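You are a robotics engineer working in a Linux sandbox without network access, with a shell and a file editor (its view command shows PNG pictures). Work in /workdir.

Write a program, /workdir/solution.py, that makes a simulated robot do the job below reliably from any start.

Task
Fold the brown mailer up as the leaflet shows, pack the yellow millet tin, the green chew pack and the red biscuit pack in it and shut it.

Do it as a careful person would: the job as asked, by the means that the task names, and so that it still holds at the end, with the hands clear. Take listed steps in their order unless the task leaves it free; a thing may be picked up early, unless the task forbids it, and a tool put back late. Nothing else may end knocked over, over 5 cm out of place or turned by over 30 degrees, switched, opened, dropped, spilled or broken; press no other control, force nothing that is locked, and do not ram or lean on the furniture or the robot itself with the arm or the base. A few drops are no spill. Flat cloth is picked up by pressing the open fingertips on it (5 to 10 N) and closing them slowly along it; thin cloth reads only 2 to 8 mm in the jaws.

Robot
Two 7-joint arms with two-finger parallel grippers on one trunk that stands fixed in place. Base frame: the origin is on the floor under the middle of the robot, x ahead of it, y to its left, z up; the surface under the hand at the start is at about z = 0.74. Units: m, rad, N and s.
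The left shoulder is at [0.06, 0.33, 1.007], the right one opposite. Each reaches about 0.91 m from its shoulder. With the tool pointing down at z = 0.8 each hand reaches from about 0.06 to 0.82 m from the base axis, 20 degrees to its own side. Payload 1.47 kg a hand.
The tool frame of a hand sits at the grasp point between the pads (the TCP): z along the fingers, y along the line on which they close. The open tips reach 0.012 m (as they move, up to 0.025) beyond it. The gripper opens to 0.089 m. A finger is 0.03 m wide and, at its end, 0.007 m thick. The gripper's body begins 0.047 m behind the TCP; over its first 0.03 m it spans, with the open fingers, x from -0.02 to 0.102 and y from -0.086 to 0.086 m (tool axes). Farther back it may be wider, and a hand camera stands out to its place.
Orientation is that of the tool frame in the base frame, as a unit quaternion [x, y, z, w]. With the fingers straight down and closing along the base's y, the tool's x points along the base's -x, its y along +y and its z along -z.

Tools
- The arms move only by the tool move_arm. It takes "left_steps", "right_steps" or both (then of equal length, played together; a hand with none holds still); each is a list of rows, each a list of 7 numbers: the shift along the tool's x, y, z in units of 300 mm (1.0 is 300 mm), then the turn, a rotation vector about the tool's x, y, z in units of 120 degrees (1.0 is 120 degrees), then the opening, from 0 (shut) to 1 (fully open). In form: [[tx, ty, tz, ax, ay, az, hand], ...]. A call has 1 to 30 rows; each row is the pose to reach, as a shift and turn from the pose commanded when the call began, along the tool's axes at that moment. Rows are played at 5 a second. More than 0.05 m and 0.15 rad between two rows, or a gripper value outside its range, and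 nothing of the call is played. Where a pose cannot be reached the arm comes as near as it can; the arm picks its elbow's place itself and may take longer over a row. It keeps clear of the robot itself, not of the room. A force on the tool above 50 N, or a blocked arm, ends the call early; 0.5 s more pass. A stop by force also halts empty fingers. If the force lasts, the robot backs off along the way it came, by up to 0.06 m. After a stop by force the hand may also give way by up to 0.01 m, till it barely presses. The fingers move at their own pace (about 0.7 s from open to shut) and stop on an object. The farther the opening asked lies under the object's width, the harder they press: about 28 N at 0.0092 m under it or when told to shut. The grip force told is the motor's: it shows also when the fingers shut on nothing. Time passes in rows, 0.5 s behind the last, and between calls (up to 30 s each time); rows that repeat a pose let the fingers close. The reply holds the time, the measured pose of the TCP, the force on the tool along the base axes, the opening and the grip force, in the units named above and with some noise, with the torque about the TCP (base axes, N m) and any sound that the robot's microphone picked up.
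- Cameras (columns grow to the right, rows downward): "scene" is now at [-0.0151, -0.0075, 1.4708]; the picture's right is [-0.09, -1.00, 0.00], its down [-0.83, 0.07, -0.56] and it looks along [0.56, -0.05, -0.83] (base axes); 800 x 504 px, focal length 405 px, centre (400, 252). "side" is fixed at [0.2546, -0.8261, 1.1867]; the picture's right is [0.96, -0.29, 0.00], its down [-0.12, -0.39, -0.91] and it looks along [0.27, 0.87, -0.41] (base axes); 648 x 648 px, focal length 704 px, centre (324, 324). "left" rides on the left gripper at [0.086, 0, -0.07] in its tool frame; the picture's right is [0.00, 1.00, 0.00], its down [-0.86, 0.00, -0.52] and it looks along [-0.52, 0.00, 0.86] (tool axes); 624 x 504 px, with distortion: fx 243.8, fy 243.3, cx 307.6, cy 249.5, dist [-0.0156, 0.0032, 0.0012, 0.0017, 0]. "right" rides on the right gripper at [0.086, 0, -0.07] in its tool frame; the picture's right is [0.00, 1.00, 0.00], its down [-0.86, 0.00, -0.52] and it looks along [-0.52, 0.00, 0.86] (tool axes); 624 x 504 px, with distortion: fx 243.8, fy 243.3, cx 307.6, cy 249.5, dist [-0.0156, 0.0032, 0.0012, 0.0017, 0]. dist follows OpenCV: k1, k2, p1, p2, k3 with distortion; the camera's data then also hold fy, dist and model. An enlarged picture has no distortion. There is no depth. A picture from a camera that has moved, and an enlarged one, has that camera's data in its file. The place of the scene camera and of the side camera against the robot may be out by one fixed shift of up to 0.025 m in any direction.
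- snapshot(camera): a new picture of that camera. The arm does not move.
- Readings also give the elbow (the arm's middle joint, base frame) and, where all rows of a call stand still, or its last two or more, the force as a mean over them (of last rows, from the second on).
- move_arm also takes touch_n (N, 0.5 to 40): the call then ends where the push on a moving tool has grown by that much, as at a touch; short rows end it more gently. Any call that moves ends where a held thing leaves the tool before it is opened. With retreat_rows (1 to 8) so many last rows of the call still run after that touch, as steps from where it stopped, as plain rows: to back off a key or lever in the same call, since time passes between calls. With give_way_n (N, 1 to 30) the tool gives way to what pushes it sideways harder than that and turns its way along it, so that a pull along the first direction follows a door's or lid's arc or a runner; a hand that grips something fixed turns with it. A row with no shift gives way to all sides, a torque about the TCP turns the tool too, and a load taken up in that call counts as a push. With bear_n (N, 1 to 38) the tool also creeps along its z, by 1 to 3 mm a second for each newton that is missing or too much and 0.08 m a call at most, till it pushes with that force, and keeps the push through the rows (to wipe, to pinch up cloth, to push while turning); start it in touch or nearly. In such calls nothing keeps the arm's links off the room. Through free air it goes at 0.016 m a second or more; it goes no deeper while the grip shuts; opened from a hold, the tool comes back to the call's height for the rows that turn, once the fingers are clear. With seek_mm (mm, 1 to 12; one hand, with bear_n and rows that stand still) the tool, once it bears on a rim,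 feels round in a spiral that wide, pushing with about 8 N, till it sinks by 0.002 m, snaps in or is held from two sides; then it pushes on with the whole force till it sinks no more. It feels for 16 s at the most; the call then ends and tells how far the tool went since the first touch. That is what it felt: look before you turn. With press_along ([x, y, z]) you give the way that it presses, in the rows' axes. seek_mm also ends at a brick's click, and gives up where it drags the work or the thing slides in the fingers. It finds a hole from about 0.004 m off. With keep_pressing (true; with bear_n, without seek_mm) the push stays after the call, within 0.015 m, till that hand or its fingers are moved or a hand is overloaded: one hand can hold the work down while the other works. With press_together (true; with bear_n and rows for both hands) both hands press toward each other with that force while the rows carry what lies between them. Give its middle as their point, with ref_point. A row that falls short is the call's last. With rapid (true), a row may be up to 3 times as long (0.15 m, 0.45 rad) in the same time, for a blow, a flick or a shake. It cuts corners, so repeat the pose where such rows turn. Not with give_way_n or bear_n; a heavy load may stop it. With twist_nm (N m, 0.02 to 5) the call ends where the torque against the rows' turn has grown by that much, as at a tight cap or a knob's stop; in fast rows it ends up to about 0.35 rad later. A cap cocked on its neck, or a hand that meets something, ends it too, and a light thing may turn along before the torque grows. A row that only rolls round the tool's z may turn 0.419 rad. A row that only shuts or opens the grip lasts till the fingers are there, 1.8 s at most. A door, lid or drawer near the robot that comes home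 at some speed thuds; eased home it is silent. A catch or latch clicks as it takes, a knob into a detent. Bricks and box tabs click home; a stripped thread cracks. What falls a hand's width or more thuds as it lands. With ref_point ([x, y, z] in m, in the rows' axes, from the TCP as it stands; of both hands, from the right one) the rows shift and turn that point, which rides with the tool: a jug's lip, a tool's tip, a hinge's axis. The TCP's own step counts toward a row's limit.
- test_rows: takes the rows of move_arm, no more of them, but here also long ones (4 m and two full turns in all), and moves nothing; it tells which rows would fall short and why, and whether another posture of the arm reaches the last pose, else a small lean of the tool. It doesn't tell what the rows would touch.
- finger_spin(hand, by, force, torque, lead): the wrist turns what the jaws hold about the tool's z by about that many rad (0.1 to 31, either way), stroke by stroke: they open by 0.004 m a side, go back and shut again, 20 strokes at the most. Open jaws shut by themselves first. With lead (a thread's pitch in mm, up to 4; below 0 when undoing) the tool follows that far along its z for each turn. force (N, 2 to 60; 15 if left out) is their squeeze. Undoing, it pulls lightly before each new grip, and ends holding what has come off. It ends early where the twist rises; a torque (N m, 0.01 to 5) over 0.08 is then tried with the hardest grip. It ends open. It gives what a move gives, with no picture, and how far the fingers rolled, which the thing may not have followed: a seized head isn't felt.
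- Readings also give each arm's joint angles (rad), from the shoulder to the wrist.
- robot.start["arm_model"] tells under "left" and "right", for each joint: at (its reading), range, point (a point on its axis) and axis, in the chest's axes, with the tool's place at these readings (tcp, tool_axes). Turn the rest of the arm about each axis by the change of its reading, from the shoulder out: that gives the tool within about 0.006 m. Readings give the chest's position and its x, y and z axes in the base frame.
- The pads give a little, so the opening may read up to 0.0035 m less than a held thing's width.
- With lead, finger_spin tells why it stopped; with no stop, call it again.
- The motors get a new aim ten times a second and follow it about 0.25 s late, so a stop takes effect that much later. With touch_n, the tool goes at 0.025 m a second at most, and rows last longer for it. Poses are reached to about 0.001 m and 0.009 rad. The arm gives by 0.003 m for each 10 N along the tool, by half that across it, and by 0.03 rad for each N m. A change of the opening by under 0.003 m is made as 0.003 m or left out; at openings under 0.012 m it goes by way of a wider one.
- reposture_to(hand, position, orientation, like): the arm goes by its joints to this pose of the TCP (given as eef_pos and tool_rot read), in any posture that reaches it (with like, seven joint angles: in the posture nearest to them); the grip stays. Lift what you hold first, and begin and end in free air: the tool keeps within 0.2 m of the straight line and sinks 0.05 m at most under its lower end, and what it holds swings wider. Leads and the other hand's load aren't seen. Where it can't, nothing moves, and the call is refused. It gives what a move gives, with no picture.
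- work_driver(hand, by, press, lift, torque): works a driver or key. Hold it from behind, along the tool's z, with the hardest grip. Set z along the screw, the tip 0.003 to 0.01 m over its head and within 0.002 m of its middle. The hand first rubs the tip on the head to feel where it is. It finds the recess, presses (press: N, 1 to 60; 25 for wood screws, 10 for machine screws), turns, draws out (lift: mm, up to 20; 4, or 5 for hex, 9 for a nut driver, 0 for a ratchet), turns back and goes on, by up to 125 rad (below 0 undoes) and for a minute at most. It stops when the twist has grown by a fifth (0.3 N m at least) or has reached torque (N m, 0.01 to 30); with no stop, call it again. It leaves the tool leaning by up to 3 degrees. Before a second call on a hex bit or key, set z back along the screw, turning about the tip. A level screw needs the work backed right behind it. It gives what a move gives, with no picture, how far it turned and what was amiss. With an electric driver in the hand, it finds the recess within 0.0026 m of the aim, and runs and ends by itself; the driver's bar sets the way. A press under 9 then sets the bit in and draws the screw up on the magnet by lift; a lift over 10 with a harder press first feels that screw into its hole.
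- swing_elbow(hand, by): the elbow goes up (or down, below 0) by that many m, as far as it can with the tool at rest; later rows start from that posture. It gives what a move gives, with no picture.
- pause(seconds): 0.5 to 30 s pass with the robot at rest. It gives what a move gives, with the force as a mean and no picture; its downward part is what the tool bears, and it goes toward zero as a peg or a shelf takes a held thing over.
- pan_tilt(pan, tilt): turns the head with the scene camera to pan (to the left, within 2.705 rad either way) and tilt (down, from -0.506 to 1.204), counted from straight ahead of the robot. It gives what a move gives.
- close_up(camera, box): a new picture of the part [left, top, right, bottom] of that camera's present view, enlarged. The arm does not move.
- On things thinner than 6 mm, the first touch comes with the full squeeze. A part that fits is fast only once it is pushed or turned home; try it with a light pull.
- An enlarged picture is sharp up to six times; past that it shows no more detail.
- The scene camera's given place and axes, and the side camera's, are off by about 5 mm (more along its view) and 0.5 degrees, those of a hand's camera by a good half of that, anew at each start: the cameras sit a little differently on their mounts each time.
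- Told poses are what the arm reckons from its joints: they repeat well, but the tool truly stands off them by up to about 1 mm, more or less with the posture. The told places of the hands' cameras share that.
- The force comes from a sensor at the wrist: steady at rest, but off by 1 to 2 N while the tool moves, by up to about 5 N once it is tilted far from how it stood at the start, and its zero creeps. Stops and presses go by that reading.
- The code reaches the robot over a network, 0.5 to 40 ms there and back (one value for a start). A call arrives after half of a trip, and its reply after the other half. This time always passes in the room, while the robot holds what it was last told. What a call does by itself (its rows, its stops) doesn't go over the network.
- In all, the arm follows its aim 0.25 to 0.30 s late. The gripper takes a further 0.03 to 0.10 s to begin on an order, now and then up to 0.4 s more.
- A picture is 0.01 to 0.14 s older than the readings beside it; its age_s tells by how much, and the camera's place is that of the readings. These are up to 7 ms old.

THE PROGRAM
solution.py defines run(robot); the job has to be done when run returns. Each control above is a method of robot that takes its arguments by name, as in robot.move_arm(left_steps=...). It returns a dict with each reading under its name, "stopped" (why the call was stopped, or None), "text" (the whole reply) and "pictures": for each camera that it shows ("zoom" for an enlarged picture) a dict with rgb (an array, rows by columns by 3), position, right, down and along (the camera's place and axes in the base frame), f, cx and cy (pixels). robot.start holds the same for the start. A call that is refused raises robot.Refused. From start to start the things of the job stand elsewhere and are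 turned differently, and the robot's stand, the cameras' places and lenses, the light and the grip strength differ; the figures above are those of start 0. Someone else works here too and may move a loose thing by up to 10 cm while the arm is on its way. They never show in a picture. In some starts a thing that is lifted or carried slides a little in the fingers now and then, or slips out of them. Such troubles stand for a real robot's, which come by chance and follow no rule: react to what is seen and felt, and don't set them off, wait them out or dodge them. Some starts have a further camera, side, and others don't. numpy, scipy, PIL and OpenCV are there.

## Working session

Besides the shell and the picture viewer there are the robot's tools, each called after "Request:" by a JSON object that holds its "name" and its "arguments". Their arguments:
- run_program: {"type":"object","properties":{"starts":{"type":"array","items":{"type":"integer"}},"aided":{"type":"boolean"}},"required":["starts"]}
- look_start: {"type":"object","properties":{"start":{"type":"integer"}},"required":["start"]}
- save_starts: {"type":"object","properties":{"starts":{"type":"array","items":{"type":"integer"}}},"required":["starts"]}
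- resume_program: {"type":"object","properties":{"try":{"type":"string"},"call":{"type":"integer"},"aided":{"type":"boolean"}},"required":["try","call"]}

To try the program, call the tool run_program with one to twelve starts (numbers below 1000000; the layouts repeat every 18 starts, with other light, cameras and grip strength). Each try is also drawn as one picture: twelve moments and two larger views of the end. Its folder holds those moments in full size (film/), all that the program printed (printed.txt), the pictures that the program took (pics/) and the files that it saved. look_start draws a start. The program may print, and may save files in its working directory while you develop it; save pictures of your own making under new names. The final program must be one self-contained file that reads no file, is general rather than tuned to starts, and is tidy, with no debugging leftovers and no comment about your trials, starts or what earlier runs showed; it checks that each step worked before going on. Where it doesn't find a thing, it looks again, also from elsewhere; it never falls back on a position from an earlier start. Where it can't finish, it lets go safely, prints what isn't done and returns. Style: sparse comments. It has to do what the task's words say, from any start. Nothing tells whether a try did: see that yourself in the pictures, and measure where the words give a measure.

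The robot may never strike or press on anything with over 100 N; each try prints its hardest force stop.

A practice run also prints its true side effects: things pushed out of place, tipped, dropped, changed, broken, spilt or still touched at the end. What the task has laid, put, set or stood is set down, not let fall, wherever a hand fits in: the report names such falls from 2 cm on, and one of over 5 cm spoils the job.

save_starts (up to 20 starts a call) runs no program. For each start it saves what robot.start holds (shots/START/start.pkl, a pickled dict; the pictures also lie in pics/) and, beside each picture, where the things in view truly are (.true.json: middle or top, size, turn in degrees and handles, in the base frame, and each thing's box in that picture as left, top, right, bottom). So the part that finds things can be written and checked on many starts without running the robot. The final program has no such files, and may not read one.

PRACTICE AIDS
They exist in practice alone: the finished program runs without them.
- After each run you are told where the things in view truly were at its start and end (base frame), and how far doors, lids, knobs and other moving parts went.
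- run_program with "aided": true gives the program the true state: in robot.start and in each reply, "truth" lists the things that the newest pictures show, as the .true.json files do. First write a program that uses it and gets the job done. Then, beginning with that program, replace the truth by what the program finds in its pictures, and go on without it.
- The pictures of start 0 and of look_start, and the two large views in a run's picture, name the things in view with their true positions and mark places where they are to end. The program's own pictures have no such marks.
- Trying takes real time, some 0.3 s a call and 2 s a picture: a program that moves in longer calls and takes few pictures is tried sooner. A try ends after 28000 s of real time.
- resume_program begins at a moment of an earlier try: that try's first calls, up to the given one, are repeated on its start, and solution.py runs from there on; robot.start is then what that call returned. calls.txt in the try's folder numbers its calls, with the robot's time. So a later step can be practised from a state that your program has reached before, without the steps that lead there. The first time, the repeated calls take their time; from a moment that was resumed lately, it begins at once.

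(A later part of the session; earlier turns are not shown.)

```bash
cd /workdir && cat src/10_head.py src/20_motion.py src/30_blank.py
```

```text
"""Fold the roll-end mailer, pack the three goods in it and shut it.

Lengths are mm and angles degrees. The mailer's frame has its origin on the table under the middle
of the floor panel, x to the right as seen from the front wall, y toward the lid and z up.
"""
import re
from collections import Counter, namedtuple
from contextlib import suppress
from functools import partial
from itertools import chain, product

import cv2
import numpy as np
from scipy.spatial.transform import Rotation

RIGHT, LEFT = 1, -1
NAME = {RIGHT: "right", LEFT: "left"}
TABLE = 740.0
SPAN = 88.9
UP = np.array([0.0, 0.0, 1.0])
HALF = 1.45
FINGER = 5.5
SHOULDER = np.array([330.0, -390.0])
MIDDLE = np.array([0.0, 45.0, 0.0])

# A colour is told by two log ratios against the grey table: red to green and green to blue.
Good = namedtuple("Good", "size round slot painted colour")
GOODS = {
    "green chew pack": Good((75, 34), False, 59, (0, 17), lambda rg, gb: (rg < -0.12) & (gb > 0.15)),
    "red biscuit pack": Good((60, 42), False, -55, (0, 17), lambda rg, gb: rg > 0.3 + 0.8 * abs(gb)),
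    "yellow millet tin": Good((51, 51), True, 4, (12, 17), lambda rg, gb: (rg > 0.05) & (gb > 0.3 + 1.7 * rg)),
}


class Failed(Exception):
    pass


def cos(a):
    return np.cos(np.radians(a))


def sin(a):
    return np.sin(np.radians(a))


def wrap(a):
    return (a + 180.0) % 360.0 - 180.0


def turn(axis, a):
    return cv2.Rodrigues(np.radians(a) * np.asarray(axis, float))[0]


def rz(a):
    return turn((0, 0, 1), a)


def vec(*v):
    return np.array(v, float)


# A pose is [x, y, z of the point between the fingertips, heading of the hand camera (not wrapped),
# lean of the hand toward x, lean toward y, opening].
def attitude(cam, lean_x=0.0, lean_y=0.0):
    return turn((-lean_y, lean_x, 0), 1.0) @ rz(cam) @ np.diag([1.0, -1.0, -1.0])


def bearing(axes, near):
    """The inverse of attitude, with the camera's heading nearest to the one given."""
    back = -axes[:, 2]
    lean = back[:2] / max(np.hypot(*back[:2]), 1e-9) * np.degrees(np.arctan2(np.hypot(*back[:2]), back[2]))
    x = turn((-lean[1], lean[0], 0), -1.0) @ axes[:, 0]
    return near + wrap(np.degrees(np.arctan2(x[1], x[0])) - near), *lean


def tip_reach(opening):
    return np.sqrt(55.0 ** 2 - (opening / 2 - 9.0) ** 2) - 29.9


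def tcp(p):
    axes = attitude(*p[3:6])
    return p[:3] - axes[:, 2] * tip_reach(p[6]), axes


def step_to(start, goal):
    (place, axes), (to, rot) = tcp(start), tcp(goal)
    spin = Rotation.from_matrix(axes.T @ rot).as_rotvec(degrees=True)
    return vec(*((to - place) @ axes / 300.0), *(spin / 120.0), np.clip(goal[6] / SPAN, 0, 1)).tolist()


def pose(at, cam, lean=(0, 0), opening=0.0, point=(0, 0, 0)):
    """The pose that puts a point of the tool, given from between the fingertips, at a place."""
    return vec(*(vec(*at) - attitude(cam, *lean) @ vec(*point)), cam, *lean, opening)


def against(point, normal, cam, lean=(0, 0), opening=0.0, finger=0):
    """The pose in which the fingertips, or the one on that side of the tool's y, just touch a face."""
    x, y, z = vec(*normal) @ attitude(cam, *lean)
    middle = finger * (opening + FINGER) / 2
    stand = max(max(15.0 * abs(x) - (s * opening / 2 - middle) * y,
                    15.0 * abs(x) - (s * (opening / 2 + FINGER) - middle) * y,
                    8.0 * abs(x) - (s * (opening / 2 + 13.0) - middle) * y + 10.0 * z)
                for s in ([finger] if finger else [-1, 1]))
    return pose(vec(*point) + stand * vec(*normal), cam, lean, opening, (0, middle, 0))


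def moved(p, dx=0.0, dy=0.0, dz=0.0, opening=None):
    q = p + vec(dx, dy, dz, 0, 0, 0, 0)
    q[6] = p[6] if opening is None else opening
    return q


class Frame:
    """A frame on the table. With side LEFT it is mirrored, so that one plan serves both ends."""

    def __init__(self, x=0.0, y=0.0, yaw=-90.0, side=RIGHT):
        self.origin, self.yaw, self.side = vec(x, y, TABLE), -90.0 + wrap(yaw + 90.0), side
        self.axes = rz(yaw) @ np.diag([side, 1.0, 1.0])

    def of(self, side):
        return Frame(*self.origin[:2], self.yaw, side)

    def heading(self, cam):
        return cam if self.side == RIGHT else -180.0 - cam

    def to_base(self, p):
        lean = self.axes[:2, :2] @ p[4:6]
        return vec(*(self.origin + self.axes @ p[:3]), self.heading(p[3]) + self.yaw, *lean, p[6])

    def from_base(self, p):
        lean = self.axes[:2, :2].T @ p[4:6]
        return vec(*self.local(p[:3]), self.heading(p[3] - self.yaw), *lean, p[6])

    def local(self, points):
        return (np.asarray(points) - self.origin) @ self.axes

    def world(self, points):
        return np.asarray(points) @ self.axes.T + self.origin


class Hand:
    def __init__(self, rig, side):
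        self.rig, self.side, self.name = rig, side, NAME[side]
        self.aim = self.zero = None
        self.load = None

    def read(self, key):
        return np.array(self.rig.reply[f"{self.name}_{key}"], float)

    def width(self):
        return 1000.0 * float(self.read("width"))

    def grips(self):
        return float(self.read("finger_force")) > 4.5

    def measured(self, opening=None):
        axes = Rotation.from_quat(self.read("tool_rot")).as_matrix()
        near = self.aim[3] if self.aim is not None else self.side * (-145 - np.degrees(self.read("joint angles")[6])) - 180
        opening = self.width() if opening is None else opening
        return vec(*(1000.0 * self.read("eef_pos") + axes[:, 2] * tip_reach(opening)), *bearing(axes, near), opening)

    def balls(self):
        """Spheres, as x, y, z and radius, that cover the arm."""
        tip, elbow = 1000.0 * self.read("eef_pos"), 1000.0 * self.read("elbow")
        x, _, z = Rotation.from_quat(self.read("tool_rot")).as_matrix().T
        across = np.cross(elbow - tip, z)
        across /= np.linalg.norm(across)
        wrist = tip - 247 * z + 76 * np.cross(z, across)
        arm = [(60, -330 * self.side, 1007, 85), (*elbow, 110), (*wrist, 88), (*(tip - 305 * z), 58),
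               (*(tip - 150 * z), 52), (*(tip - 70 * z), 58), (*(tip + 10 * z), 22)]
        motor = [(*(tip - 247 * z + s * 75 * across), 60) for s in (1, -1)]
        camera = (*(tip + 30 * x - 130 * z), 15), (*(tip + 90 * x - 82 * z), 26)
        return np.vstack([np.linspace(a, b, 14) for a, b in [*zip(arm, arm[1:]), motor, camera]])

    def tare(self):
        self.zero = self.read("ft_force")

    def force(self, frame):
        return (self.read("ft_force") - self.zero) @ frame.axes

    def at(self, frame):
        return frame.from_base(self.aim)

    def felt(self, frame):
        return frame.from_base(self.measured())

    def go(self, frame, *poses, step=30.0, settle=0, **options):
        return self.rig.move({self: [frame.to_base(p) for p in poses]}, step, settle, **options)

    def unwind(self, frame, goal):
        """Go to a pose in free air by the joints, ending with the elbow up."""
        goal = frame.to_base(moved(goal, opening=self.aim[6]))
        place, axes = tcp(goal)
        roll = np.radians(-247.0 - Frame(side=self.side).from_base(goal)[3])
        self.rig.reply = self.rig.robot.reposture_to(
            hand=self.name, position=(place / 1000).tolist(), orientation=Rotation.from_matrix(axes).as_quat().tolist(),
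            like=[0.82, -0.37, -0.51, 2.28, -0.19, 1.19, float(roll)])
        self.aim = goal
        if self.rig.reply["stopped"]:
            self.rig.resync(self.rig.hands.values())
            raise Failed("the arm was stopped on its way")

    def bear(self, frame, force, rounds=8):
        """Shift the aim until what the hand touches pushes back with this force."""
        for _ in range(rounds):
            excess = self.force(frame) - force
            if np.abs(excess).max() < 1.0 + 0.06 * np.linalg.norm(force):
                break
            self.go(frame, moved(self.at(frame), *np.clip(0.45 * excess, -8, 8)), step=4, settle=1)


class Rig:
    def __init__(self, robot):
        self.robot, self.reply, self.clicks, self.busy = robot, robot.start, 0, RIGHT
        self.hands = {side: Hand(self, side) for side in (RIGHT, LEFT)}
        for hand in self.hands.values():
            hand.aim = hand.measured()
            hand.tare()

    def move(self, plans, step=30.0, settle=0, **options):
        """Lead hands through equally long lists of poses. False if a touch that was asked for ended it."""
        hands = list(plans)
        self.busy = hands[0].side
        goals = list(zip(*plans.values()))
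        for _ in range(12):
            path, last = [], [h.aim for h in hands]
            for row in goals:
                need = max(max(np.linalg.norm((g - p)[:3]) / step, np.abs((g - p)[3:6]).sum() / 7.5,
                               abs((g - p)[6]) / 25.0) for g, p in zip(row, last))
                n = max(1, int(np.ceil(need - 1e-6)))
                path += [[p + (g - p) * (k + 1) / n for g, p in zip(row, last)] for k in range(n)]
                last = row
            path += [last] * settle
            idle = {h: h.aim for h in self.hands.values() if h not in hands}
            goals = self.play(hands, path, options)
            if not goals:
                return True
            if "as much as was asked" in self.reply["stopped"]:
                return False
            if "held thing left" not in self.reply["stopped"] or any(h.load for h in hands):
                break
            # Card that slides off the fingers while it is folded ends the call and unloads both hands.
            hands += list(idle)
            goals = [[*row, *idle.values()] for row in goals]
        raise Failed(self.reply["stopped"])

    def play(self, hands, path, options):
        """Play rows of poses. Returns those that a stop has left over."""
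        for start in range(0, len(path), 30):
            rows = path[start:start + 30]
            steps = {f"{hand.name}_steps": [step_to(hand.aim, row[i]) for row in rows] for i, hand in enumerate(hands)}
            self.reply = self.robot.move_arm(**steps, **options)
            self.clicks += self.reply["text"].count("click")
            found = re.search(r"stopped in row (\d+)", self.reply["text"])
            done = min(int(found.group(1)), len(rows)) if found else len(rows)
            for hand, p in zip(hands, rows[done - 1]):
                hand.aim = p
            if self.reply["stopped"]:
                self.resync(hands if "as much as was asked" in self.reply["stopped"] else self.hands.values())
                return path[start + done - 1:]
            if "out of reach" in self.reply["text"]:
                self.resync(hands)
                raise Failed("out of reach")
        return []

    @staticmethod
    def resync(hands):
        for hand in hands:
            hand.aim = hand.measured(hand.aim[6])

def blank_panels():
    """name: (parent, point on the hinge, direction away from the hinge, outline), lying flat."""
    def both(half):
        return half + [(-x, y) for x, y in reversed(half)]

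    ear = [(95, 59.5), (145, 59.5), (148, 62.5), (148, 106), (123, 118.5), (95, 120)]
    wing = [(87.4, 124.5), (98, 126), (110, 131.5), (123, 141), (135, 155), (145, 170), (145, 206), (87.4, 226)]
    notch = [(11, -122.3), (9.5, -116.8), (5.5, -112.8), (0.1, -111.3)]
    flap = [(83, 232), (83, 270), (81.3, 278.4), (76.6, 285.6), (69.4, 290.3), (61, 292)]
    panels = {
        "floor": (None, (0, 0), (0, 0), both([(98.3, -56.3), (98.3, 56.3)])),
        "front": ("floor", (0, -56.3), (0, -1), both([(96.3, -56.3), (96.3, -122.3)] + notch)),
        "back": ("floor", (0, 56.3), (0, 1), both([(96.3, 56.3), (96.3, 122.8)])),
        "lid": ("back", (0, 122.8), (0, 1), both([(88, 122.8), (88, 232)])),
        "flap": ("lid", (0, 232), (0, 1), both(flap)),
    }
    for s in (RIGHT, LEFT):
        for name, parent, hinge, outline in (
                ("front ear", "front", 95, [(x, -y) for x, y in ear]),
                ("back ear", "back", 95, ear),
                ("wing", "lid", 87.4, wing),
                ("outer", "floor", 98.3, [(98.3, -57.8), (164.4, -57.8), (164.4, 57.8), (98.3, 57.8)]),
                ("top", ("outer", s), 164.4, [(164.4, -54.3), (171, -54.3), (171, 54.3), (164.4, 54.3)]),
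                ("inner", ("top", s), 171, [(171, -54.3), (236, -51.5), (236, 51.5), (171, 54.3)])):
            panels[name, s] = (parent, (s * hinge, 0), (s, 0), [(s * x, y) for x, y in outline])
    return panels


PANELS = blank_panels()


def placements(angles):
    """Rotation and shift that take each panel from the flat blank to its place at these fold angles."""
    out = {}
    for name, (parent, hinge, away, _) in PANELS.items():
        rot, shift = out.get(parent, (np.eye(3), np.zeros(3)))
        fold = turn((away[1], -away[0], 0), angles.get(name, 0.0))
        pivot = vec(*hinge, HALF)
        out[name] = rot @ fold, shift + rot @ (pivot - fold @ pivot)
    return out



class Crease:
    """A hinge seen end-on: a panel that lay along `away` folds toward `toward`."""

    def __init__(self, point, away, toward=(0, 0, 1)):
        self.point, self.away, self.toward = vec(*point), vec(*away), vec(*toward)

    def along(self, a):
        return self.away * cos(a) + self.toward * sin(a)

    def outward(self, a):
        return self.along(a - 90.0)

    def at(self, a, r, off=0.0):
        return self.point + r * self.along(a) + off * self.outward(a)

    def push(self, a, r, cam, lean=(0, 0), off=0.0):
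        return against(self.at(a, r, HALF + off), self.outward(a), cam, lean)
```

```bash
cd /workdir && cat src/40_view.py src/45_sight.py
```

```text
class View:
    """One picture and its camera. `mend` is the turn and shift that correct the camera's given place."""

    def __init__(self, picture, mend=(np.eye(3), 0.0)):
        self.rgb, self.f, self.centre = picture["rgb"], picture["f"], vec(picture["cx"], picture["cy"]) - 0.5
        if "dist" in picture:
            lens, plain = ([[self.f, 0, self.centre[0]], [0, fy, self.centre[1]], [0, 0, 1]] for fy in (picture["fy"], self.f))
            self.rgb = cv2.undistort(self.rgb, vec(*lens), vec(*picture["dist"]), None, vec(*plain))
        self.place = mend[0] @ (1000.0 * vec(*picture["position"])) + mend[1]
        self.axes = np.array([picture[k] for k in ("right", "down", "along")]) @ mend[0].T
        self.hidden = np.zeros(self.rgb.shape[:2], np.uint8)
        self.tint = self.card = self.slope = None

    def depth(self, points):
        return (points - self.place) @ self.axes[2]

    def project(self, points):
        v = (points - self.place) @ self.axes.T
        return self.centre + self.f * v[..., :2] / np.maximum(v[..., 2:], 1.0)

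    def ground(self, pixels=None, height=0.0):
        """Where the rays of these pixels, or of all, meet a level plane over the table."""
        if pixels is None:
            pixels = np.stack(np.indices(self.hidden.shape)[::-1], -1)
        rays = (pixels - self.centre) / self.f @ self.axes[:2] + self.axes[2]
        return self.place + rays * (TABLE + height - self.place[2]) / np.minimum(rays[..., 2:], -1e-3)

    def sample(self, image, points):
        u, v = np.moveaxis(self.project(points).astype(np.float32), -1, 0)
        return cv2.remap(image, u, v, cv2.INTER_LINEAR)

    def patch(self, image, xs, ys):
        """An image of this view laid out on a grid on the table."""
        x, y = np.meshgrid(xs, ys, indexing="ij")
        return self.sample(image, np.dstack([x, y, np.full(x.shape, TABLE)]))

    def hide(self, balls):
        for *centre, radius in balls:
            if self.depth(centre) > radius:
                spot = np.clip(self.project(centre), -9000, 9000).astype(int).tolist()
                cv2.circle(self.hidden, spot, int(self.f * radius / self.depth(centre)), 1, -1)

    def table_edge(self):
        """The near edge of the table, where the picture steps up in blue."""
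        xs = np.arange(180.0, 480.0)
        blue = self.patch(self.rgb[..., 2].astype(np.float32), xs, np.arange(-450, 450, 4))
        return xs[5 + np.median(blue[4:] - blue[:-4], axis=1).argmax()]

    def sort_pixels(self, edge):
        """Set `tint`, the log colour against the grey of the table; `card`, which is 1 for card, -1 for
        none and 0 for unknown; and `slope`, the gradient of the brightness within the card."""
        log = np.log(cv2.GaussianBlur(self.rgb.astype(np.float32), (0, 0), 1.0) + 4.0)
        x, y, _ = np.moveaxis(self.ground(), -1, 0)
        light, warmth = log.mean(2), log[..., 0] - log[..., 2]
        known = (self.hidden == 0) & (x > edge) & (abs(y) < 520)
        table = known & (x < edge + 450) & (light > np.percentile(light, 30))
        if table.sum() < 2000:
            raise Failed("the table is not in view")
        table &= abs(warmth - np.percentile(warmth[table], 20)) < 0.1
        self.tint = log - np.median(log[table], axis=0)
        brown = np.clip((cv2.dilate(self.tint[..., 0] - self.tint[..., 2], np.ones((3, 3))) - 0.33) / 0.2, -1, 1)
        self.card = brown * (known & (self.tint.mean(2) > -1.9))
        within = cv2.erode((known & (self.card >= 0)).astype(np.uint8), np.ones((9, 9)))
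        self.slope = np.dstack(np.gradient(light)[::-1]) * within[..., None]

    def spot(self, good, edge, base=0.0):
        """The middle and the direction of the long side of one of the goods, or None if it is not seen."""
        red, green, blue = np.moveaxis(self.tint, -1, 0)
        mask = (good.colour(red - green, green - blue) & (self.tint.max(2) > -2.0)).astype(np.uint8)
        mask = cv2.morphologyEx(mask, cv2.MORPH_OPEN, np.ones((3, 3)))
        blobs = []
        for contour in cv2.findContours(mask, cv2.RETR_EXTERNAL, cv2.CHAIN_APPROX_SIMPLE)[0]:
            points = self.ground(contour[:, 0], base + good.painted[1])[:, :2]
            area, middle = cv2.contourArea(points.astype(np.float32)), points.mean(0)
            if area > 60 and edge - 10 < middle[0] < edge + 620 and abs(middle[1]) < 640:
                blobs.append((area, middle, contour[:, 0]))
        for _, middle, _ in sorted(blobs, key=lambda blob: -blob[0])[:3]:
            pixels = np.vstack([p for _, m, p in blobs if np.linalg.norm(m - middle) < 0.7 * good.size[0]])
            low, high = (cv2.convexHull(self.ground(pixels, base + h)[:, :2].astype(np.float32)) for h in good.painted)
            area, footprint = cv2.intersectConvexConvex(low, high)
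            if 0.25 < area / np.prod(good.size) < 1.7:
                (x, y), (a, b), yaw = cv2.minAreaRect(footprint)
                return x, y, 0.0 if good.round else yaw + 90.0 * (b > a)
        return None


class Match:
    """How well the mailer in some state fits a view. A state has x, y, yaw, the fold angles and `near`,
    by which the camera is nearer than given."""

    PLACE = ("x", "y", "yaw")
    STEP = {"yaw": 0.4, "near": 3.0}
    SLABS = {name: np.array([(x, y, z) for z in (0, 2 * HALF) for x, y in p[3]]) for name, p in PANELS.items()}

    def __init__(self, view, before):
        self.view, self.before = view, before
        self.ray = self.frame(before).world(MIDDLE) - view.place
        self.pixel = np.linalg.norm(self.ray) / view.f
        self.ray /= np.linalg.norm(self.ray)

    @staticmethod
    def frame(state):
        return Frame(state["x"], state["y"], state["yaw"])

    def outlines(self, state):
        frame, nearer = self.frame(state), state.get("near", 0.0) * self.ray
        return {name: self.view.project(frame.world(self.SLABS[name] @ rot.T + shift) - nearer)
                for name, (rot, shift) in placements(state).items()}

    def shape(self, outlines):
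        mask = np.zeros_like(self.view.hidden)
        for outline in outlines.values():
            cv2.fillConvexPoly(mask, cv2.convexHull(np.clip(16 * outline, -2e5, 2e5).astype(np.int32)), 1, shift=4)
        return mask

    def rim(self, outline):
        """The length of a panel's outline, less its hinge, along which the picture has an edge."""
        corner = (outline[:len(outline) // 2] + outline[len(outline) // 2:]) / 2
        side = np.diff(corner, axis=0)
        u, v = (corner[:-1] + np.linspace(0.03, 0.97, 24)[:, None, None] * side).astype(np.float32).T
        slope = cv2.remap(self.view.slope, u, v, cv2.INTER_LINEAR)
        across = np.abs(slope[..., 0] * side[:, 1:] - slope[..., 1] * side[:, :1])
        return np.minimum(10.0 * across, self.pixel * np.linalg.norm(side, axis=1)[:, None]).mean(1).sum()

    def score(self, state, hinges=()):
        """Card covered less table covered, in square mm. Edges of these panels add to it and changes cost a little."""
        outlines = self.outlines(state)
        mask = self.shape(outlines)
        total = cv2.mean(self.view.card, mask)[0] * cv2.countNonZero(mask) * self.pixel ** 2
        return total + sum(4.0 * self.rim(outlines[h]) - 1.5 * abs(state[h] - self.before[h]) for h in hinges)

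    def best(self, states, hinges=()):
        return max(states, key=lambda s: self.score(s, hinges))

    def climb(self, state, keys, strides):
        hinges = [k for k in keys if k in PANELS]
        top = self.score(state, hinges)
        for stride in strides:
            better = True
            while better:
                better = False
                for key, sign in product(keys, (1, -1)):
                    trial = {**state, key: state.get(key, 0.0) + sign * stride * self.STEP.get(key, 1.0)}
                    score = self.score(trial, hinges)
                    if score > top + 1:
                        state, top, better = trial, score, True
        return state

    def refine(self, state, hinges):
        for strides in ((16, 8, 4), (4, 2, 1), (1, 0.5, 0.25)):
            for hinge in hinges:
                state = self.best([state] + [{**state, hinge: a} for a in range(0, 99, 3)], [hinge])
            state = self.climb(state, self.PLACE, strides)
        return state

    def guesses(self, edge):
        """Rough places of the mailer, for when it is not where it was."""
        points = self.view.ground(np.argwhere(self.view.card > 0)[:, ::-1], 10)
        points = points[points[:, 0] < edge + 520]
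        if len(points) < 200:
            return []
        middle = np.average(points, 0, self.view.depth(points) ** 3)
        reach = 180 if self.before["back"] < 20 else 50
        states = [{**self.before, "yaw": yaw, **dict(zip("xy", middle - rz(yaw) @ MIDDLE))}
                  for yaw in self.before["yaw"] + np.arange(-reach, reach, 10)]
        return [self.climb(state, self.PLACE, (32, 16, 8)) for state in sorted(states, key=self.score)[-4:]]

    def agreement(self, state):
        """The lesser of the share of card under the shape and the share of table round it."""
        mask = self.shape(self.outlines(state))
        size = int(30 / self.pixel)
        inside, ring = self.view.card[mask > 0], self.view.card[cv2.dilate(mask, np.ones((size, size))) > mask]
        if (inside > 0).sum() * self.pixel ** 2 < 9000:
            return 0.0
        return min((inside > 0).sum() / (inside != 0).sum(), (ring < 0).sum() / max((ring != 0).sum(), 1))

    def fit(self, hinges, edge):
        state = self.refine(self.before, hinges)
        if self.agreement(state) < 0.88:
            starts = [self.climb(self.before, self.PLACE, (16, 8)), *self.guesses(edge)]
            state = self.best([state] + [self.refine(start, hinges) for start in starts], hinges)
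        return state


class Moves:
    """Ways through the free air. All are planned for the right hand and mirrored for the left."""

    PARK = (250, 0, 230)
    CLEAR = (430, -110, 290)

    def __init__(self, rig):
        self.rig = rig
        self.state = {**dict.fromkeys(PANELS, 0.0), "x": 500.0, "y": 0.0, "yaw": -90.0}

    @property
    def frame(self):
        return Match.frame(self.state)

    @frame.setter
    def frame(self, frame):
        self.state.update(x=frame.origin[0], y=frame.origin[1], yaw=frame.yaw)

    def end(self, side):
        return self.rig.hands[side], self.frame.of(side)

    def home(self, side):
        return self.rig.hands[side], Frame(450, 0, side=side)

    def park(self, side, cam=None):
        hand, home = self.home(side)
        p = hand.at(home)
        aside = pose(self.PARK, np.clip(p[3], -360, -120 if np.hypot(*p[4:6]) > 5 else -90), opening=p[6])
        goal = pose(self.PARK, aside[3] if cam is None else cam, opening=p[6])
        if np.abs(p - goal).max() > 2:
            hand.go(home, moved(p, dz=max(0, 170 - p[2])), aside, step=45)
            hand.unwind(home, goal)

    def stand_clear(self):
        """Draw both hands out of the scene camera's view of the table."""
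        for side in NAME:
            hand, home = self.home(side)
            if np.abs(hand.at(home)[:3] - self.CLEAR).max() > 2:
                self.park(side, -200)
                hand.go(home, pose(self.CLEAR, -200, opening=hand.aim[6]), step=45)

    def reach(self, side, goal, height=170.0, frame=None):
        """Come to a pose from above, having turned the wrist well off to the hand's own side."""
        hand, f = self.rig.hands[side], frame or self.frame.of(side)
        if abs(goal[3] - hand.at(f)[3]) > 45:
            self.park(side, goal[3])
        p = hand.at(f)
        hand.go(f, moved(p, dz=max(0, height - p[2])), moved(goal, dz=max(0, height - goal[2])), goal, settle=2)
        hand.tare()


class Sight(Moves):
    """Finds the mailer and the goods. The scene camera is corrected by a hand camera and by the grips."""

    def __init__(self, rig):
        super().__init__(rig)
        self.mend = np.eye(3), np.zeros(3)
        self.edge = self.backdrop = self.clutter = None
        self.fixed, self.goods = {}, {}

    def snapshot(self, camera):
        return self.rig.robot.snapshot(camera=camera)["pictures"][camera]

    def scene(self, at):
        """The scene camera's view, enlarged round a place."""
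        middle, half = self.backdrop.project(at), vec(324, 270) * self.backdrop.f / self.backdrop.depth(at)
        size = self.backdrop.hidden.shape[::-1]
        middle = np.clip(middle, 0, size)
        box = np.clip([middle - half, middle + half], 0, size).astype(int).ravel().tolist()
        view = View(self.rig.robot.close_up(camera="scene", box=box)["pictures"]["zoom"], self.mend)
        for hand in self.rig.hands.values():
            view.hide(hand.balls())
        if self.clutter is not None:
            view.hidden |= self.backdrop.sample(self.clutter, view.ground()) > 0.5
        view.sort_pixels(self.edge)
        return view

    def hand_view(self, hand):
        view = View(self.snapshot(hand.name))
        view.sort_pixels(self.edge + 20)
        return view

    def from_above(self, x, y, headings):
        side = RIGHT if y < 0 else LEFT
        hand, f = self.rig.hands[side], Frame(min(x, 580), y, side=side)
        self.park(side, headings[0])
        views = []
        for cam in headings:
            hand.go(f, pose(rz(cam) @ vec(30, 0, 260), cam, opening=SPAN), step=45, settle=3)
            views.append(self.hand_view(hand))
        self.stand_clear()
        return views

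    def views(self, at):
        """A place, and then the whole table from ever more sides."""
        yield self.scene(at)
        self.stand_clear()
        places = [vec(self.edge + 240, y, TABLE) for y in (-330, 330, 0)]
        for place in places:
            yield self.scene(place)
        for place in places:
            yield from self.from_above(*place[:2], (-270, -150))

    def correct(self, seen, true, nearer=0.0):
        spin = rz(true.yaw - seen.yaw)
        self.mend = spin @ self.mend[0], spin @ (self.mend[1] + nearer - seen.origin) + true.origin
        self.frame = true

    def set_backdrop(self, picture):
        self.backdrop = View(picture, self.mend)
        self.edge = self.backdrop.table_edge()
        self.backdrop.sort_pixels(self.edge)

    def survey(self):
        """Find the flat blank. Two views of it by a hand camera, half a turn apart so that their errors
        cancel, tell how far off the scene camera is."""
        def sharp(view):
            match = Match(view, self.state)
            state = match.climb(match.fit((), self.edge), (*Match.PLACE, "near"), (4, 2, 1, 0.5, 0.25))
            return {**state, "near": 0.0}, state.get("near", 0.0) * match.ray, match.agreement(state)

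        self.stand_clear()
        for pan in (0.0, 0.0, 0.3, -0.3, 0.0):
            self.rig.robot.pan_tilt(pan=pan, tilt=0.95)
            self.set_backdrop(self.snapshot("scene"))
            self.state = Match(self.backdrop, self.state).fit((), self.edge)
            middle = self.frame.world(MIDDLE)
            self.state, nearer, fit = sharp(self.scene(middle))
            if fit < 0.85:
                continue
            close = [sharp(view) for view in self.from_above(*middle[:2], (-150, -330))]
            picture = self.snapshot("scene")
            after = sharp(self.scene(middle))[0]
            self.note(f"survey {fit:.2f} {[round(c[2], 2) for c in close]} {nearer} {[c[1] for c in close]}")  # dev
            if min(c[2] for c in close) > 0.8 and max(abs(after[k] - self.state[k]) for k in Match.PLACE) < 2:
                self.correct(self.frame, Frame(*(np.mean([c[0][k] for c in close]) for k in Match.PLACE)), nearer)
                self.set_backdrop(picture)
                match = Match(self.backdrop, self.state)
                blank = cv2.dilate(match.shape(match.outlines(self.state)), np.ones((9, 9)))
                self.clutter = cv2.dilate(np.float32(self.backdrop.card > blank), np.ones((5, 5)))
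                return
        raise Failed("the flat mailer is not to be seen")

    def look(self, *hinges, still=False):
        """Find the mailer anew, and the angles of these hinges. With `still` the hands stay where they are."""
        self.state.update(self.fixed)
        hinges = [hinge for hinge in hinges if hinge not in self.fixed]
        at = self.frame.world((0, 50, 50))
        for view in [self.scene(at)] if still else self.views(at):
            match = Match(view, self.state)
            state = match.fit(hinges, self.edge)
            self.saw(match, state, hinges)  # dev
            if match.agreement(state) > 0.75:
                self.state = state
                return
        raise Failed("the mailer is not to be seen")

    def confirm(self, *hinges, pinned=None):
        """Look again once a hand holds the mailer. A grip sets its turn, and its place along the pinned
        axis, more truly than the camera can tell."""
        planned = self.frame
        self.look(*hinges, still=True)
        off = planned.local(self.frame.origin)
        if np.abs(off).max() > 14 or abs(wrap(self.frame.yaw - planned.yaw)) > 6:
            raise Failed("the mailer has moved")
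        if pinned is not None and abs(off[pinned]) < 6:
            off[pinned] = 0.0
            self.correct(self.frame, Frame(*planned.world(off)[:2], planned.yaw))

    def find(self, name, hand=None):
        at = vec(*self.goods.get(name, (self.edge + 240, 0))[:2], TABLE)
        for view in chain([self.hand_view(hand)] if hand else [], self.views(at)):
            found = view.spot(GOODS[name], self.edge)
            self.found(name, found, view)  # dev
            if found:
                self.goods[name] = found
                return found
        raise Failed(f"the {name} is not to be seen")

    def held_off(self, hand, f):
        """How far along y the thing in an upright hand sits from the middle of the fingers."""
        tip = hand.felt(f)
        view = self.hand_view(hand)
        found = view.spot(GOODS[hand.load], self.edge, tip[2] - 5)
        self.found(hand.load, found, view)  # dev
        off = f.local(vec(*found[:2], 0))[1] - tip[1] if found else 0.0
        return off if 6 < abs(off) < 45 else 0.0

    def bare(self, x, y):
        around = np.arange(-55, 56, 5)
        warmth = self.backdrop.tint[..., 0] - self.backdrop.tint[..., 2]
        return np.abs(self.backdrop.patch(warmth, x + around, y + around)).max() < 0.3
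```

```bash
cd /workdir && cat src/50_grips.py src/60_fold.py
```

```text
class Grips(Sight):
    """Ways to hold the mailer."""

    def hold(self, side, x, y, force=18.0, lean=(25, 0), cam=-360, opening=0.0, z=2 * HALF, height=170.0):
        hand, f = self.end(side)
        spot = against((x, y, z), UP, cam, lean, opening)
        self.reach(side, moved(spot, dz=12), height)
        hand.go(f, moved(spot, dz=-0.3 * force), step=5, settle=1)
        hand.bear(f, force * UP)

    def let_go(self, side):
        hand, f = self.end(side)
        hand.go(f, moved(hand.felt(f), dz=1, opening=hand.aim[6]), moved(hand.felt(f), dz=15, opening=hand.aim[6]), step=6)

    @staticmethod
    def on_front(angle, cam):
        return pose(Crease((42, -56.3, HALF), (0, -1, 0)).at(angle, 34), cam, ((angle - 90) / 3, angle - 90))

    def pinch(self, side, above, astride, closed):
        """Come down over a wall and shut the fingers on it."""
        hand, f = self.end(side)
        self.reach(side, above)
        if not hand.go(f, astride, step=5, touch_n=6):
            raise Failed("a finger came down on the card")
        hand.go(f, moved(closed, opening=12), closed, step=4, settle=3)
        self.note(f"pinch w={hand.width():.1f}")  # dev
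        if not 1.5 < hand.width() < 12:
            raise Failed("the fingers missed the wall")

    def grip_front(self, side, cam):
        """Take the front wall between the fingers, which stands it upright."""
        out = 33 * cos(np.clip(self.state["front"], 45, 90))
        above = pose((42, -56.3 - out, 80), cam, opening=40 + out)
        self.pinch(side, above, moved(above, dz=-44), self.on_front(90, cam))
        self.state["front"] = 90.0

    def pinch_end(self, side):
        """Take both ears at one end, or the finished side wall, between the fingers."""
        above = pose((96, 0, 80), -90, opening=44)
        self.pinch(side, above, moved(above, dz=-50), pose((95, 0, 30), -90))
        self.state.update({("front ear", side): 90.0, ("back ear", side): 90.0})

    def release(self, side, opening=30.0):
        hand, f = self.end(side)
        p = hand.felt(f)
        hand.go(f, moved(p, opening=hand.aim[6]), moved(p, opening=opening), settle=2)
        hand.go(f, moved(p, *-60 * attitude(*p[3:6])[:, 2], opening=opening), step=15)

    def drag(self, start, shift, spin):
        """Slide and turn the flat blank under one finger of each hand."""
        def stage(t, side):
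            return Frame(*(start + t * shift), -90 + (t - 0.5) * spin, side)

        spot = against((105, 0, 2 * HALF), UP, -270, (15, 0))
        hands = list(self.rig.hands.values())
        for hand in hands:
            if hand.aim[2] > TABLE + 60:
                self.park(hand.side, -270)
        self.rig.move({h: [stage(0, h.side).to_base(moved(spot, dz=dz)) for dz in (40, 12)] for h in hands}, settle=2)
        for hand in hands:
            hand.tare()
        self.rig.move({h: [stage(0, h.side).to_base(moved(spot, dz=-3))] for h in hands}, step=5, settle=1)
        for hand in hands:
            hand.bear(stage(0, hand.side), 7 * UP, 3)
        aims = {h: h.at(stage(0, h.side)) for h in hands}
        self.rig.move({h: [stage(t, h.side).to_base(aims[h]) for t in np.linspace(0, 1, 7)] for h in hands}, step=12, settle=1)
        self.note("dragged")  # dev
        self.frame = Frame(*(start + 0.8 * shift - rz(self.frame.yaw + 0.7 * spin)[:2] @ MIDDLE), self.frame.yaw + 0.7 * spin)
        self.rig.move({h: [moved(h.aim, dz=6), moved(h.aim, dz=40)] for h in hands}, step=15)


class Folds(Grips):
    def engage(self, hand, f, out, preload, on_table):
        """Creep against a cut edge until it pushes back, with the tip kept on the table if it stands there."""
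        for _ in range(14):
            force = hand.force(f)
            lack = preload + 0.8 * on_table - force @ out
            if abs(lack) < 0.8:
                return
            sink = np.clip(0.4 * (force[2] - 2.5), -1.5, 1.0) - 0.2 * lack / preload if on_table else 0.0
            stride = 3.5 if lack > preload - 0.5 else 2.0
            hand.go(f, moved(hand.at(f), *(sink * UP - np.clip(0.6 * lack, -2, stride) * out)), step=2, settle=1)
        if hand.force(f) @ out < preload / 2:
            raise Failed("found no edge to lift")

    def carry(self, hand, f, crease, radius, angles, preload, lean=0.0):
        """Lead the engaged edge round its crease. False if it slipped off the finger."""
        for a0, a1 in zip(angles, angles[1:]):
            start = moved(hand.at(f), *-crease.at(a0, radius))
            way = [moved(start, *crease.at(a, radius - 0.3)) for a in np.linspace(a0, a1, 5)[1:]]
            for p, a in zip(way, np.linspace(a0, a1, 5)[1:]):
                p[4] += np.interp(a, (50, 90), (0, lean)) - np.interp(a0, (50, 90), (0, lean))
            hand.go(f, *way, step=10, settle=1)
            force = hand.force(f)
            self.note(f"carry {a1} rad={force @ crease.along(a1):.1f} tan={force @ crease.outward(a1):.1f}")  # dev
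            if np.linalg.norm(force) < 0.7:
                hand.go(f, moved(hand.at(f), *(25 * crease.away + 5 * UP)), step=8)
                return False
            lack = preload * np.interp(a1, (30, 60), (1.0, 0.4)) - force @ crease.along(a1)
            if a1 < 60 and abs(lack) > 0.8:
                hand.go(f, moved(hand.at(f), *-np.clip(0.4 * lack, -2, 1.5) * crease.along(a1)))
        return True

    def ease_off(self, hand, f, crease, radius, a0, a1):
        start = moved(hand.at(f), *-crease.at(a0, radius))
        way = [moved(start, *crease.at(a, radius)) for a in np.linspace(a0, a1, 6)[1:]]
        hand.go(f, *way, moved(way[-1], *25 * crease.along(min(a1, 30))), step=12)

    def lift_front(self, side):
        """Hook up the front wall where it overhangs the table."""
        hand, f = self.end(side)
        crease = Crease((50, -56.3, HALF), (0, -1, 0))
        self.reach(side, pose((50, -148, 15), -270, (0, -12)))
        hand.go(f, pose((50, -146, -8), -270, (0, -12)), pose((50, -139, -8), -270, (0, -12)), step=6, settle=2)
        self.engage(hand, f, crease.away, 5.5, False)
        if not self.carry(hand, f, crease, 66, (0, 8, 16, 26, 38, 55, 92), 5.5):
            raise Failed("the front wall slipped off the finger")
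        self.ease_off(hand, f, crease, 66, 92, 40)

    def lift_back(self, side):
        """Raise the lid and back wall by the edge of a wing. Friction on the cut edge lifts them just far
        enough to stay off the table; then the finger takes them from lower down."""
        hand, f = self.end(side)
        crease, radius, out = Crease((110, 56.3, HALF), (0, 1, 0)), 161.9, rz(-19) @ vec(0, 1, 0)

        def beside(gap, z):
            return pose(crease.at(0, radius + gap) + FINGER * out + (z - HALF) * UP, -379)

        self.reach(side, beside(12, 14))
        for preload in (6, 7, 8, 8, 9):
            hand.go(f, beside(6.5, 10), beside(6.5, -1), step=4, settle=2)
            self.engage(hand, f, out, preload, True)
            lifted = self.carry(hand, f, crease, radius, (0, 1, 2.5, 6, 14, 25, 38), preload)
            if lifted:
                self.ease_off(hand, f, crease, radius, 38, 10)
            hand.go(f, beside(20, 14), beside(18, 3.5), step=8, settle=2)
            hand.tare()
            self.note("rest")  # dev
            if lifted:
                break
        hand.go(f, beside(8, 3.5), step=4, settle=1)
        self.engage(hand, f, out, 3.0, False)
        if not self.carry(hand, f, crease, radius, (9, 17, 27, 38, 50, 65, 85, 105), 4.0, 12.0):
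            raise Failed("the lid slipped off the finger")
        self.ease_off(hand, f, crease, radius, 105, 45)

    def overfold(self, side, sense):
        """Push the front (sense -1) or back wall far past upright, so that it springs back to nearly upright."""
        hand, f = self.end(side)
        away = vec(0, sense, 0)

        def finger(a, x=55.0, r=56.0):
            lean = np.interp(a, (110, 122, 147), (0, 15, 5)) if sense > 0 else 0
            return pose(Crease((x, sense * 56.3, HALF), away).at(a, r, HALF) + FINGER * away, -360, (12, lean))

        far = (112, 148) if sense > 0 else (-35, 56)
        first = self.state["back" if sense > 0 else "front"] - (8 if sense > 0 else 18)
        self.reach(side, finger(first, far[0], far[1] + 35), 260 if sense > 0 else 170)
        hand.go(f, *(finger(a, *far) for a in np.linspace(first, 122, 18)), step=14)
        self.note("122")  # dev
        inward = [finger(124, 55, far[1] - 3), finger(126)] if sense > 0 else []
        x = 55 if sense > 0 else far[0]
        hand.go(f, *inward, finger(135, x), step=12, settle=1)
        for a in (142, 148, 153, 157)[:4 if sense > 0 else 3]:
            hand.go(f, finger(a, x), step=4, settle=1)
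            self.note(f"over {a}")  # dev
            if np.linalg.norm(hand.force(f)) > 11:
                break
        outward = [finger(120, 55, far[1] - 3)] if sense > 0 else []
        hand.go(f, finger(135, x), finger(122, x), *outward, *(finger(a, *far) for a in np.linspace(118, 66, 8)),
                finger(66, far[0], far[1] + 35), step=14)
        self.note("free")  # dev

    def sweep(self, side, finger, behind, top):
        """Fold a small panel inward with the side of a finger, the hand lying out to the side."""
        hand, f = self.end(side)
        start = moved(finger(0), dy=behind)
        self.reach(side, moved(start, 60, 0, 15))
        hand.go(f, start, step=15)
        self.note("at")  # dev
        hand.go(f, *(finger(a) for a in np.linspace(0, 90, 10)), step=10)
        self.note("90")  # dev
        hand.go(f, *(finger(a) for a in np.linspace(90, top, 10)), step=8, settle=1)
        self.note("top")  # dev
        hand.go(f, *(finger(a) for a in np.linspace(top, 72, 8)), moved(finger(72), 50, 0, 25), step=12)
        self.note("free")  # dev

    def fold_ear(self, side, sense):
        """An ear is first pushed low down and far out, since else its wall gives way in its stead."""
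        def finger(a):
            wall = np.interp(a, (0, 40, 90, 168), (78, 86, 86, 70)) if sense > 0 else 90
            hinge = (95, sense * (56.3 + 31 * cos(wall)), HALF + 31 * sin(wall))
            crease = Crease(hinge, (1, 0, 0), (0, -sense * sin(wall), cos(wall)))
            return crease.push(a, 47, -270, (np.interp(a, (40, 90), (55, 60)), 0))

        self.sweep(side, finger, 25 * sense, 168)

    def erect(self, side):
        """Press on the top edges of both ears and close the fingers, which draws both long walls upright."""
        hand, f = self.end(side)
        self.reach(side, pose((98, 0, 84), -360, (0, -2), 84))
        for y, z, opening in ((0, 62, 84), (-1, 57, 76), (-2, 53, 68), (-3, 49, 62)):
            hand.go(f, pose((98, y, z), -360, (0, -2), opening), step=3, settle=1)
            self.note(f"erect {opening} z={hand.felt(f)[2]:.1f}")  # dev

    def roll(self, side):
        """Stand the outer wall up and turn the inner wall over it with one finger while the other backs it."""
        hand, f = self.end(side)
        holder, g = self.end(-side)
        outer = Crease((98.3, 6, HALF), (1, 0, 0))
        top, inner = Crease((98.3, 6, 67.55), UP, (-1, 0, 0)), Crease((91.7, 6, 67.55), UP, (-1, 0, 0))

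        def finger(crease, a, r, out, opening):
            return against(crease.at(a, r, HALF), crease.outward(a), -270, (out, -35), opening, -1)

        def backed(a):
            out, opening = np.interp(a, (90, 150), (20, 0)), 50.0
            for _ in range(4):
                p = finger(inner, a, np.interp(a, (90, 150), (46, 44)), out, opening)
                opening += 100.2 - (p[:3] + attitude(*p[3:6]) @ vec(0, opening / 2, 0))[0]
            return moved(p, dy=np.interp(a, (90, 150), (0, 14)))

        wide = backed(90)[6]

        def over(a):
            return finger(top, a, 52.6, 20, wide) if a < 90 else backed(a)

        def under(a):
            lean = np.interp(a, (30, 90), (40, 20)), np.interp(a, (15, 70), (0, -35))
            opening = np.interp(a, (35, 80), (0, wide))
            return pose(outer.at(a, 119, HALF), -270, lean, opening, (0, -opening / 2 - FINGER, 0))

        self.reach(side, moved(under(5), 45, 0, 5))
        held = holder.at(g)
        holder.go(g, moved(held, dz=10) + vec(0, 0, 0, 0, 4.5, 0, 0), step=4, settle=1)
        hand.go(f, under(5), step=10)
        holder.go(g, moved(held, dz=-2), step=4, settle=1)
        self.note("under")  # dev
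        hand.go(f, *(under(a) for a in np.linspace(5, 90, 18)), step=12, settle=1)
        self.note("outer")  # dev
        hand.go(f, *(over(a) for a in np.linspace(0, 90, 11)), step=8, settle=1)
        self.note("top")  # dev
        hand.go(f, *(over(a) for a in np.linspace(90, 150, 12)), step=6)
        self.note(f"150 w={hand.width():.1f}")  # dev

    def seat(self, side):
        """Pinch the rolled wall low down and press on it with the palm until its tabs click. The slots take
        them only within a millimetre, so the fingers work the inner wall to and fro under a light push."""
        hand, f = self.end(side)
        heard = self.rig.clicks

        def astride(opening, z=29.0):
            return pose((100.2 - max(opening, 9.8) / 2, 20, z), -270, (0, -35), opening)

        for _ in range(4):
            way = np.linspace(hand.width() + 2, 12, 6)
            hand.go(f, *(astride(o, z) for o, z in zip(way, np.linspace(26, 29, 6))), astride(0), step=3, settle=3)
            self.note(f"pinch w={hand.width():.1f}")  # dev
            if hand.width() < 11:
                break
        else:
            raise Failed("the inner wall does not go down")
        hand.go(f, moved(astride(0), opening=14), settle=3)
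        hand.tare()
        hand.go(f, moved(hand.at(f), dz=-9), step=4, settle=1)
        for force in (8, 8, 16, 5, 12, 36):
            hand.bear(f, force * UP, 4)
            self.note(f"pressed z={hand.felt(f)[2]:.1f}")  # dev
            if self.rig.clicks > heard:
                break
            for opening in (0, 14):
                hand.go(f, moved(hand.at(f), opening=opening), settle=3)
        hand.bear(f, 24 * UP, 3)
        if self.rig.clicks > heard:
            self.fixed.update({(part, side): 90.0 for part in ("outer", "top", "inner", "front ear", "back ear")})
        self.release(side)
        self.note("released")  # dev
```

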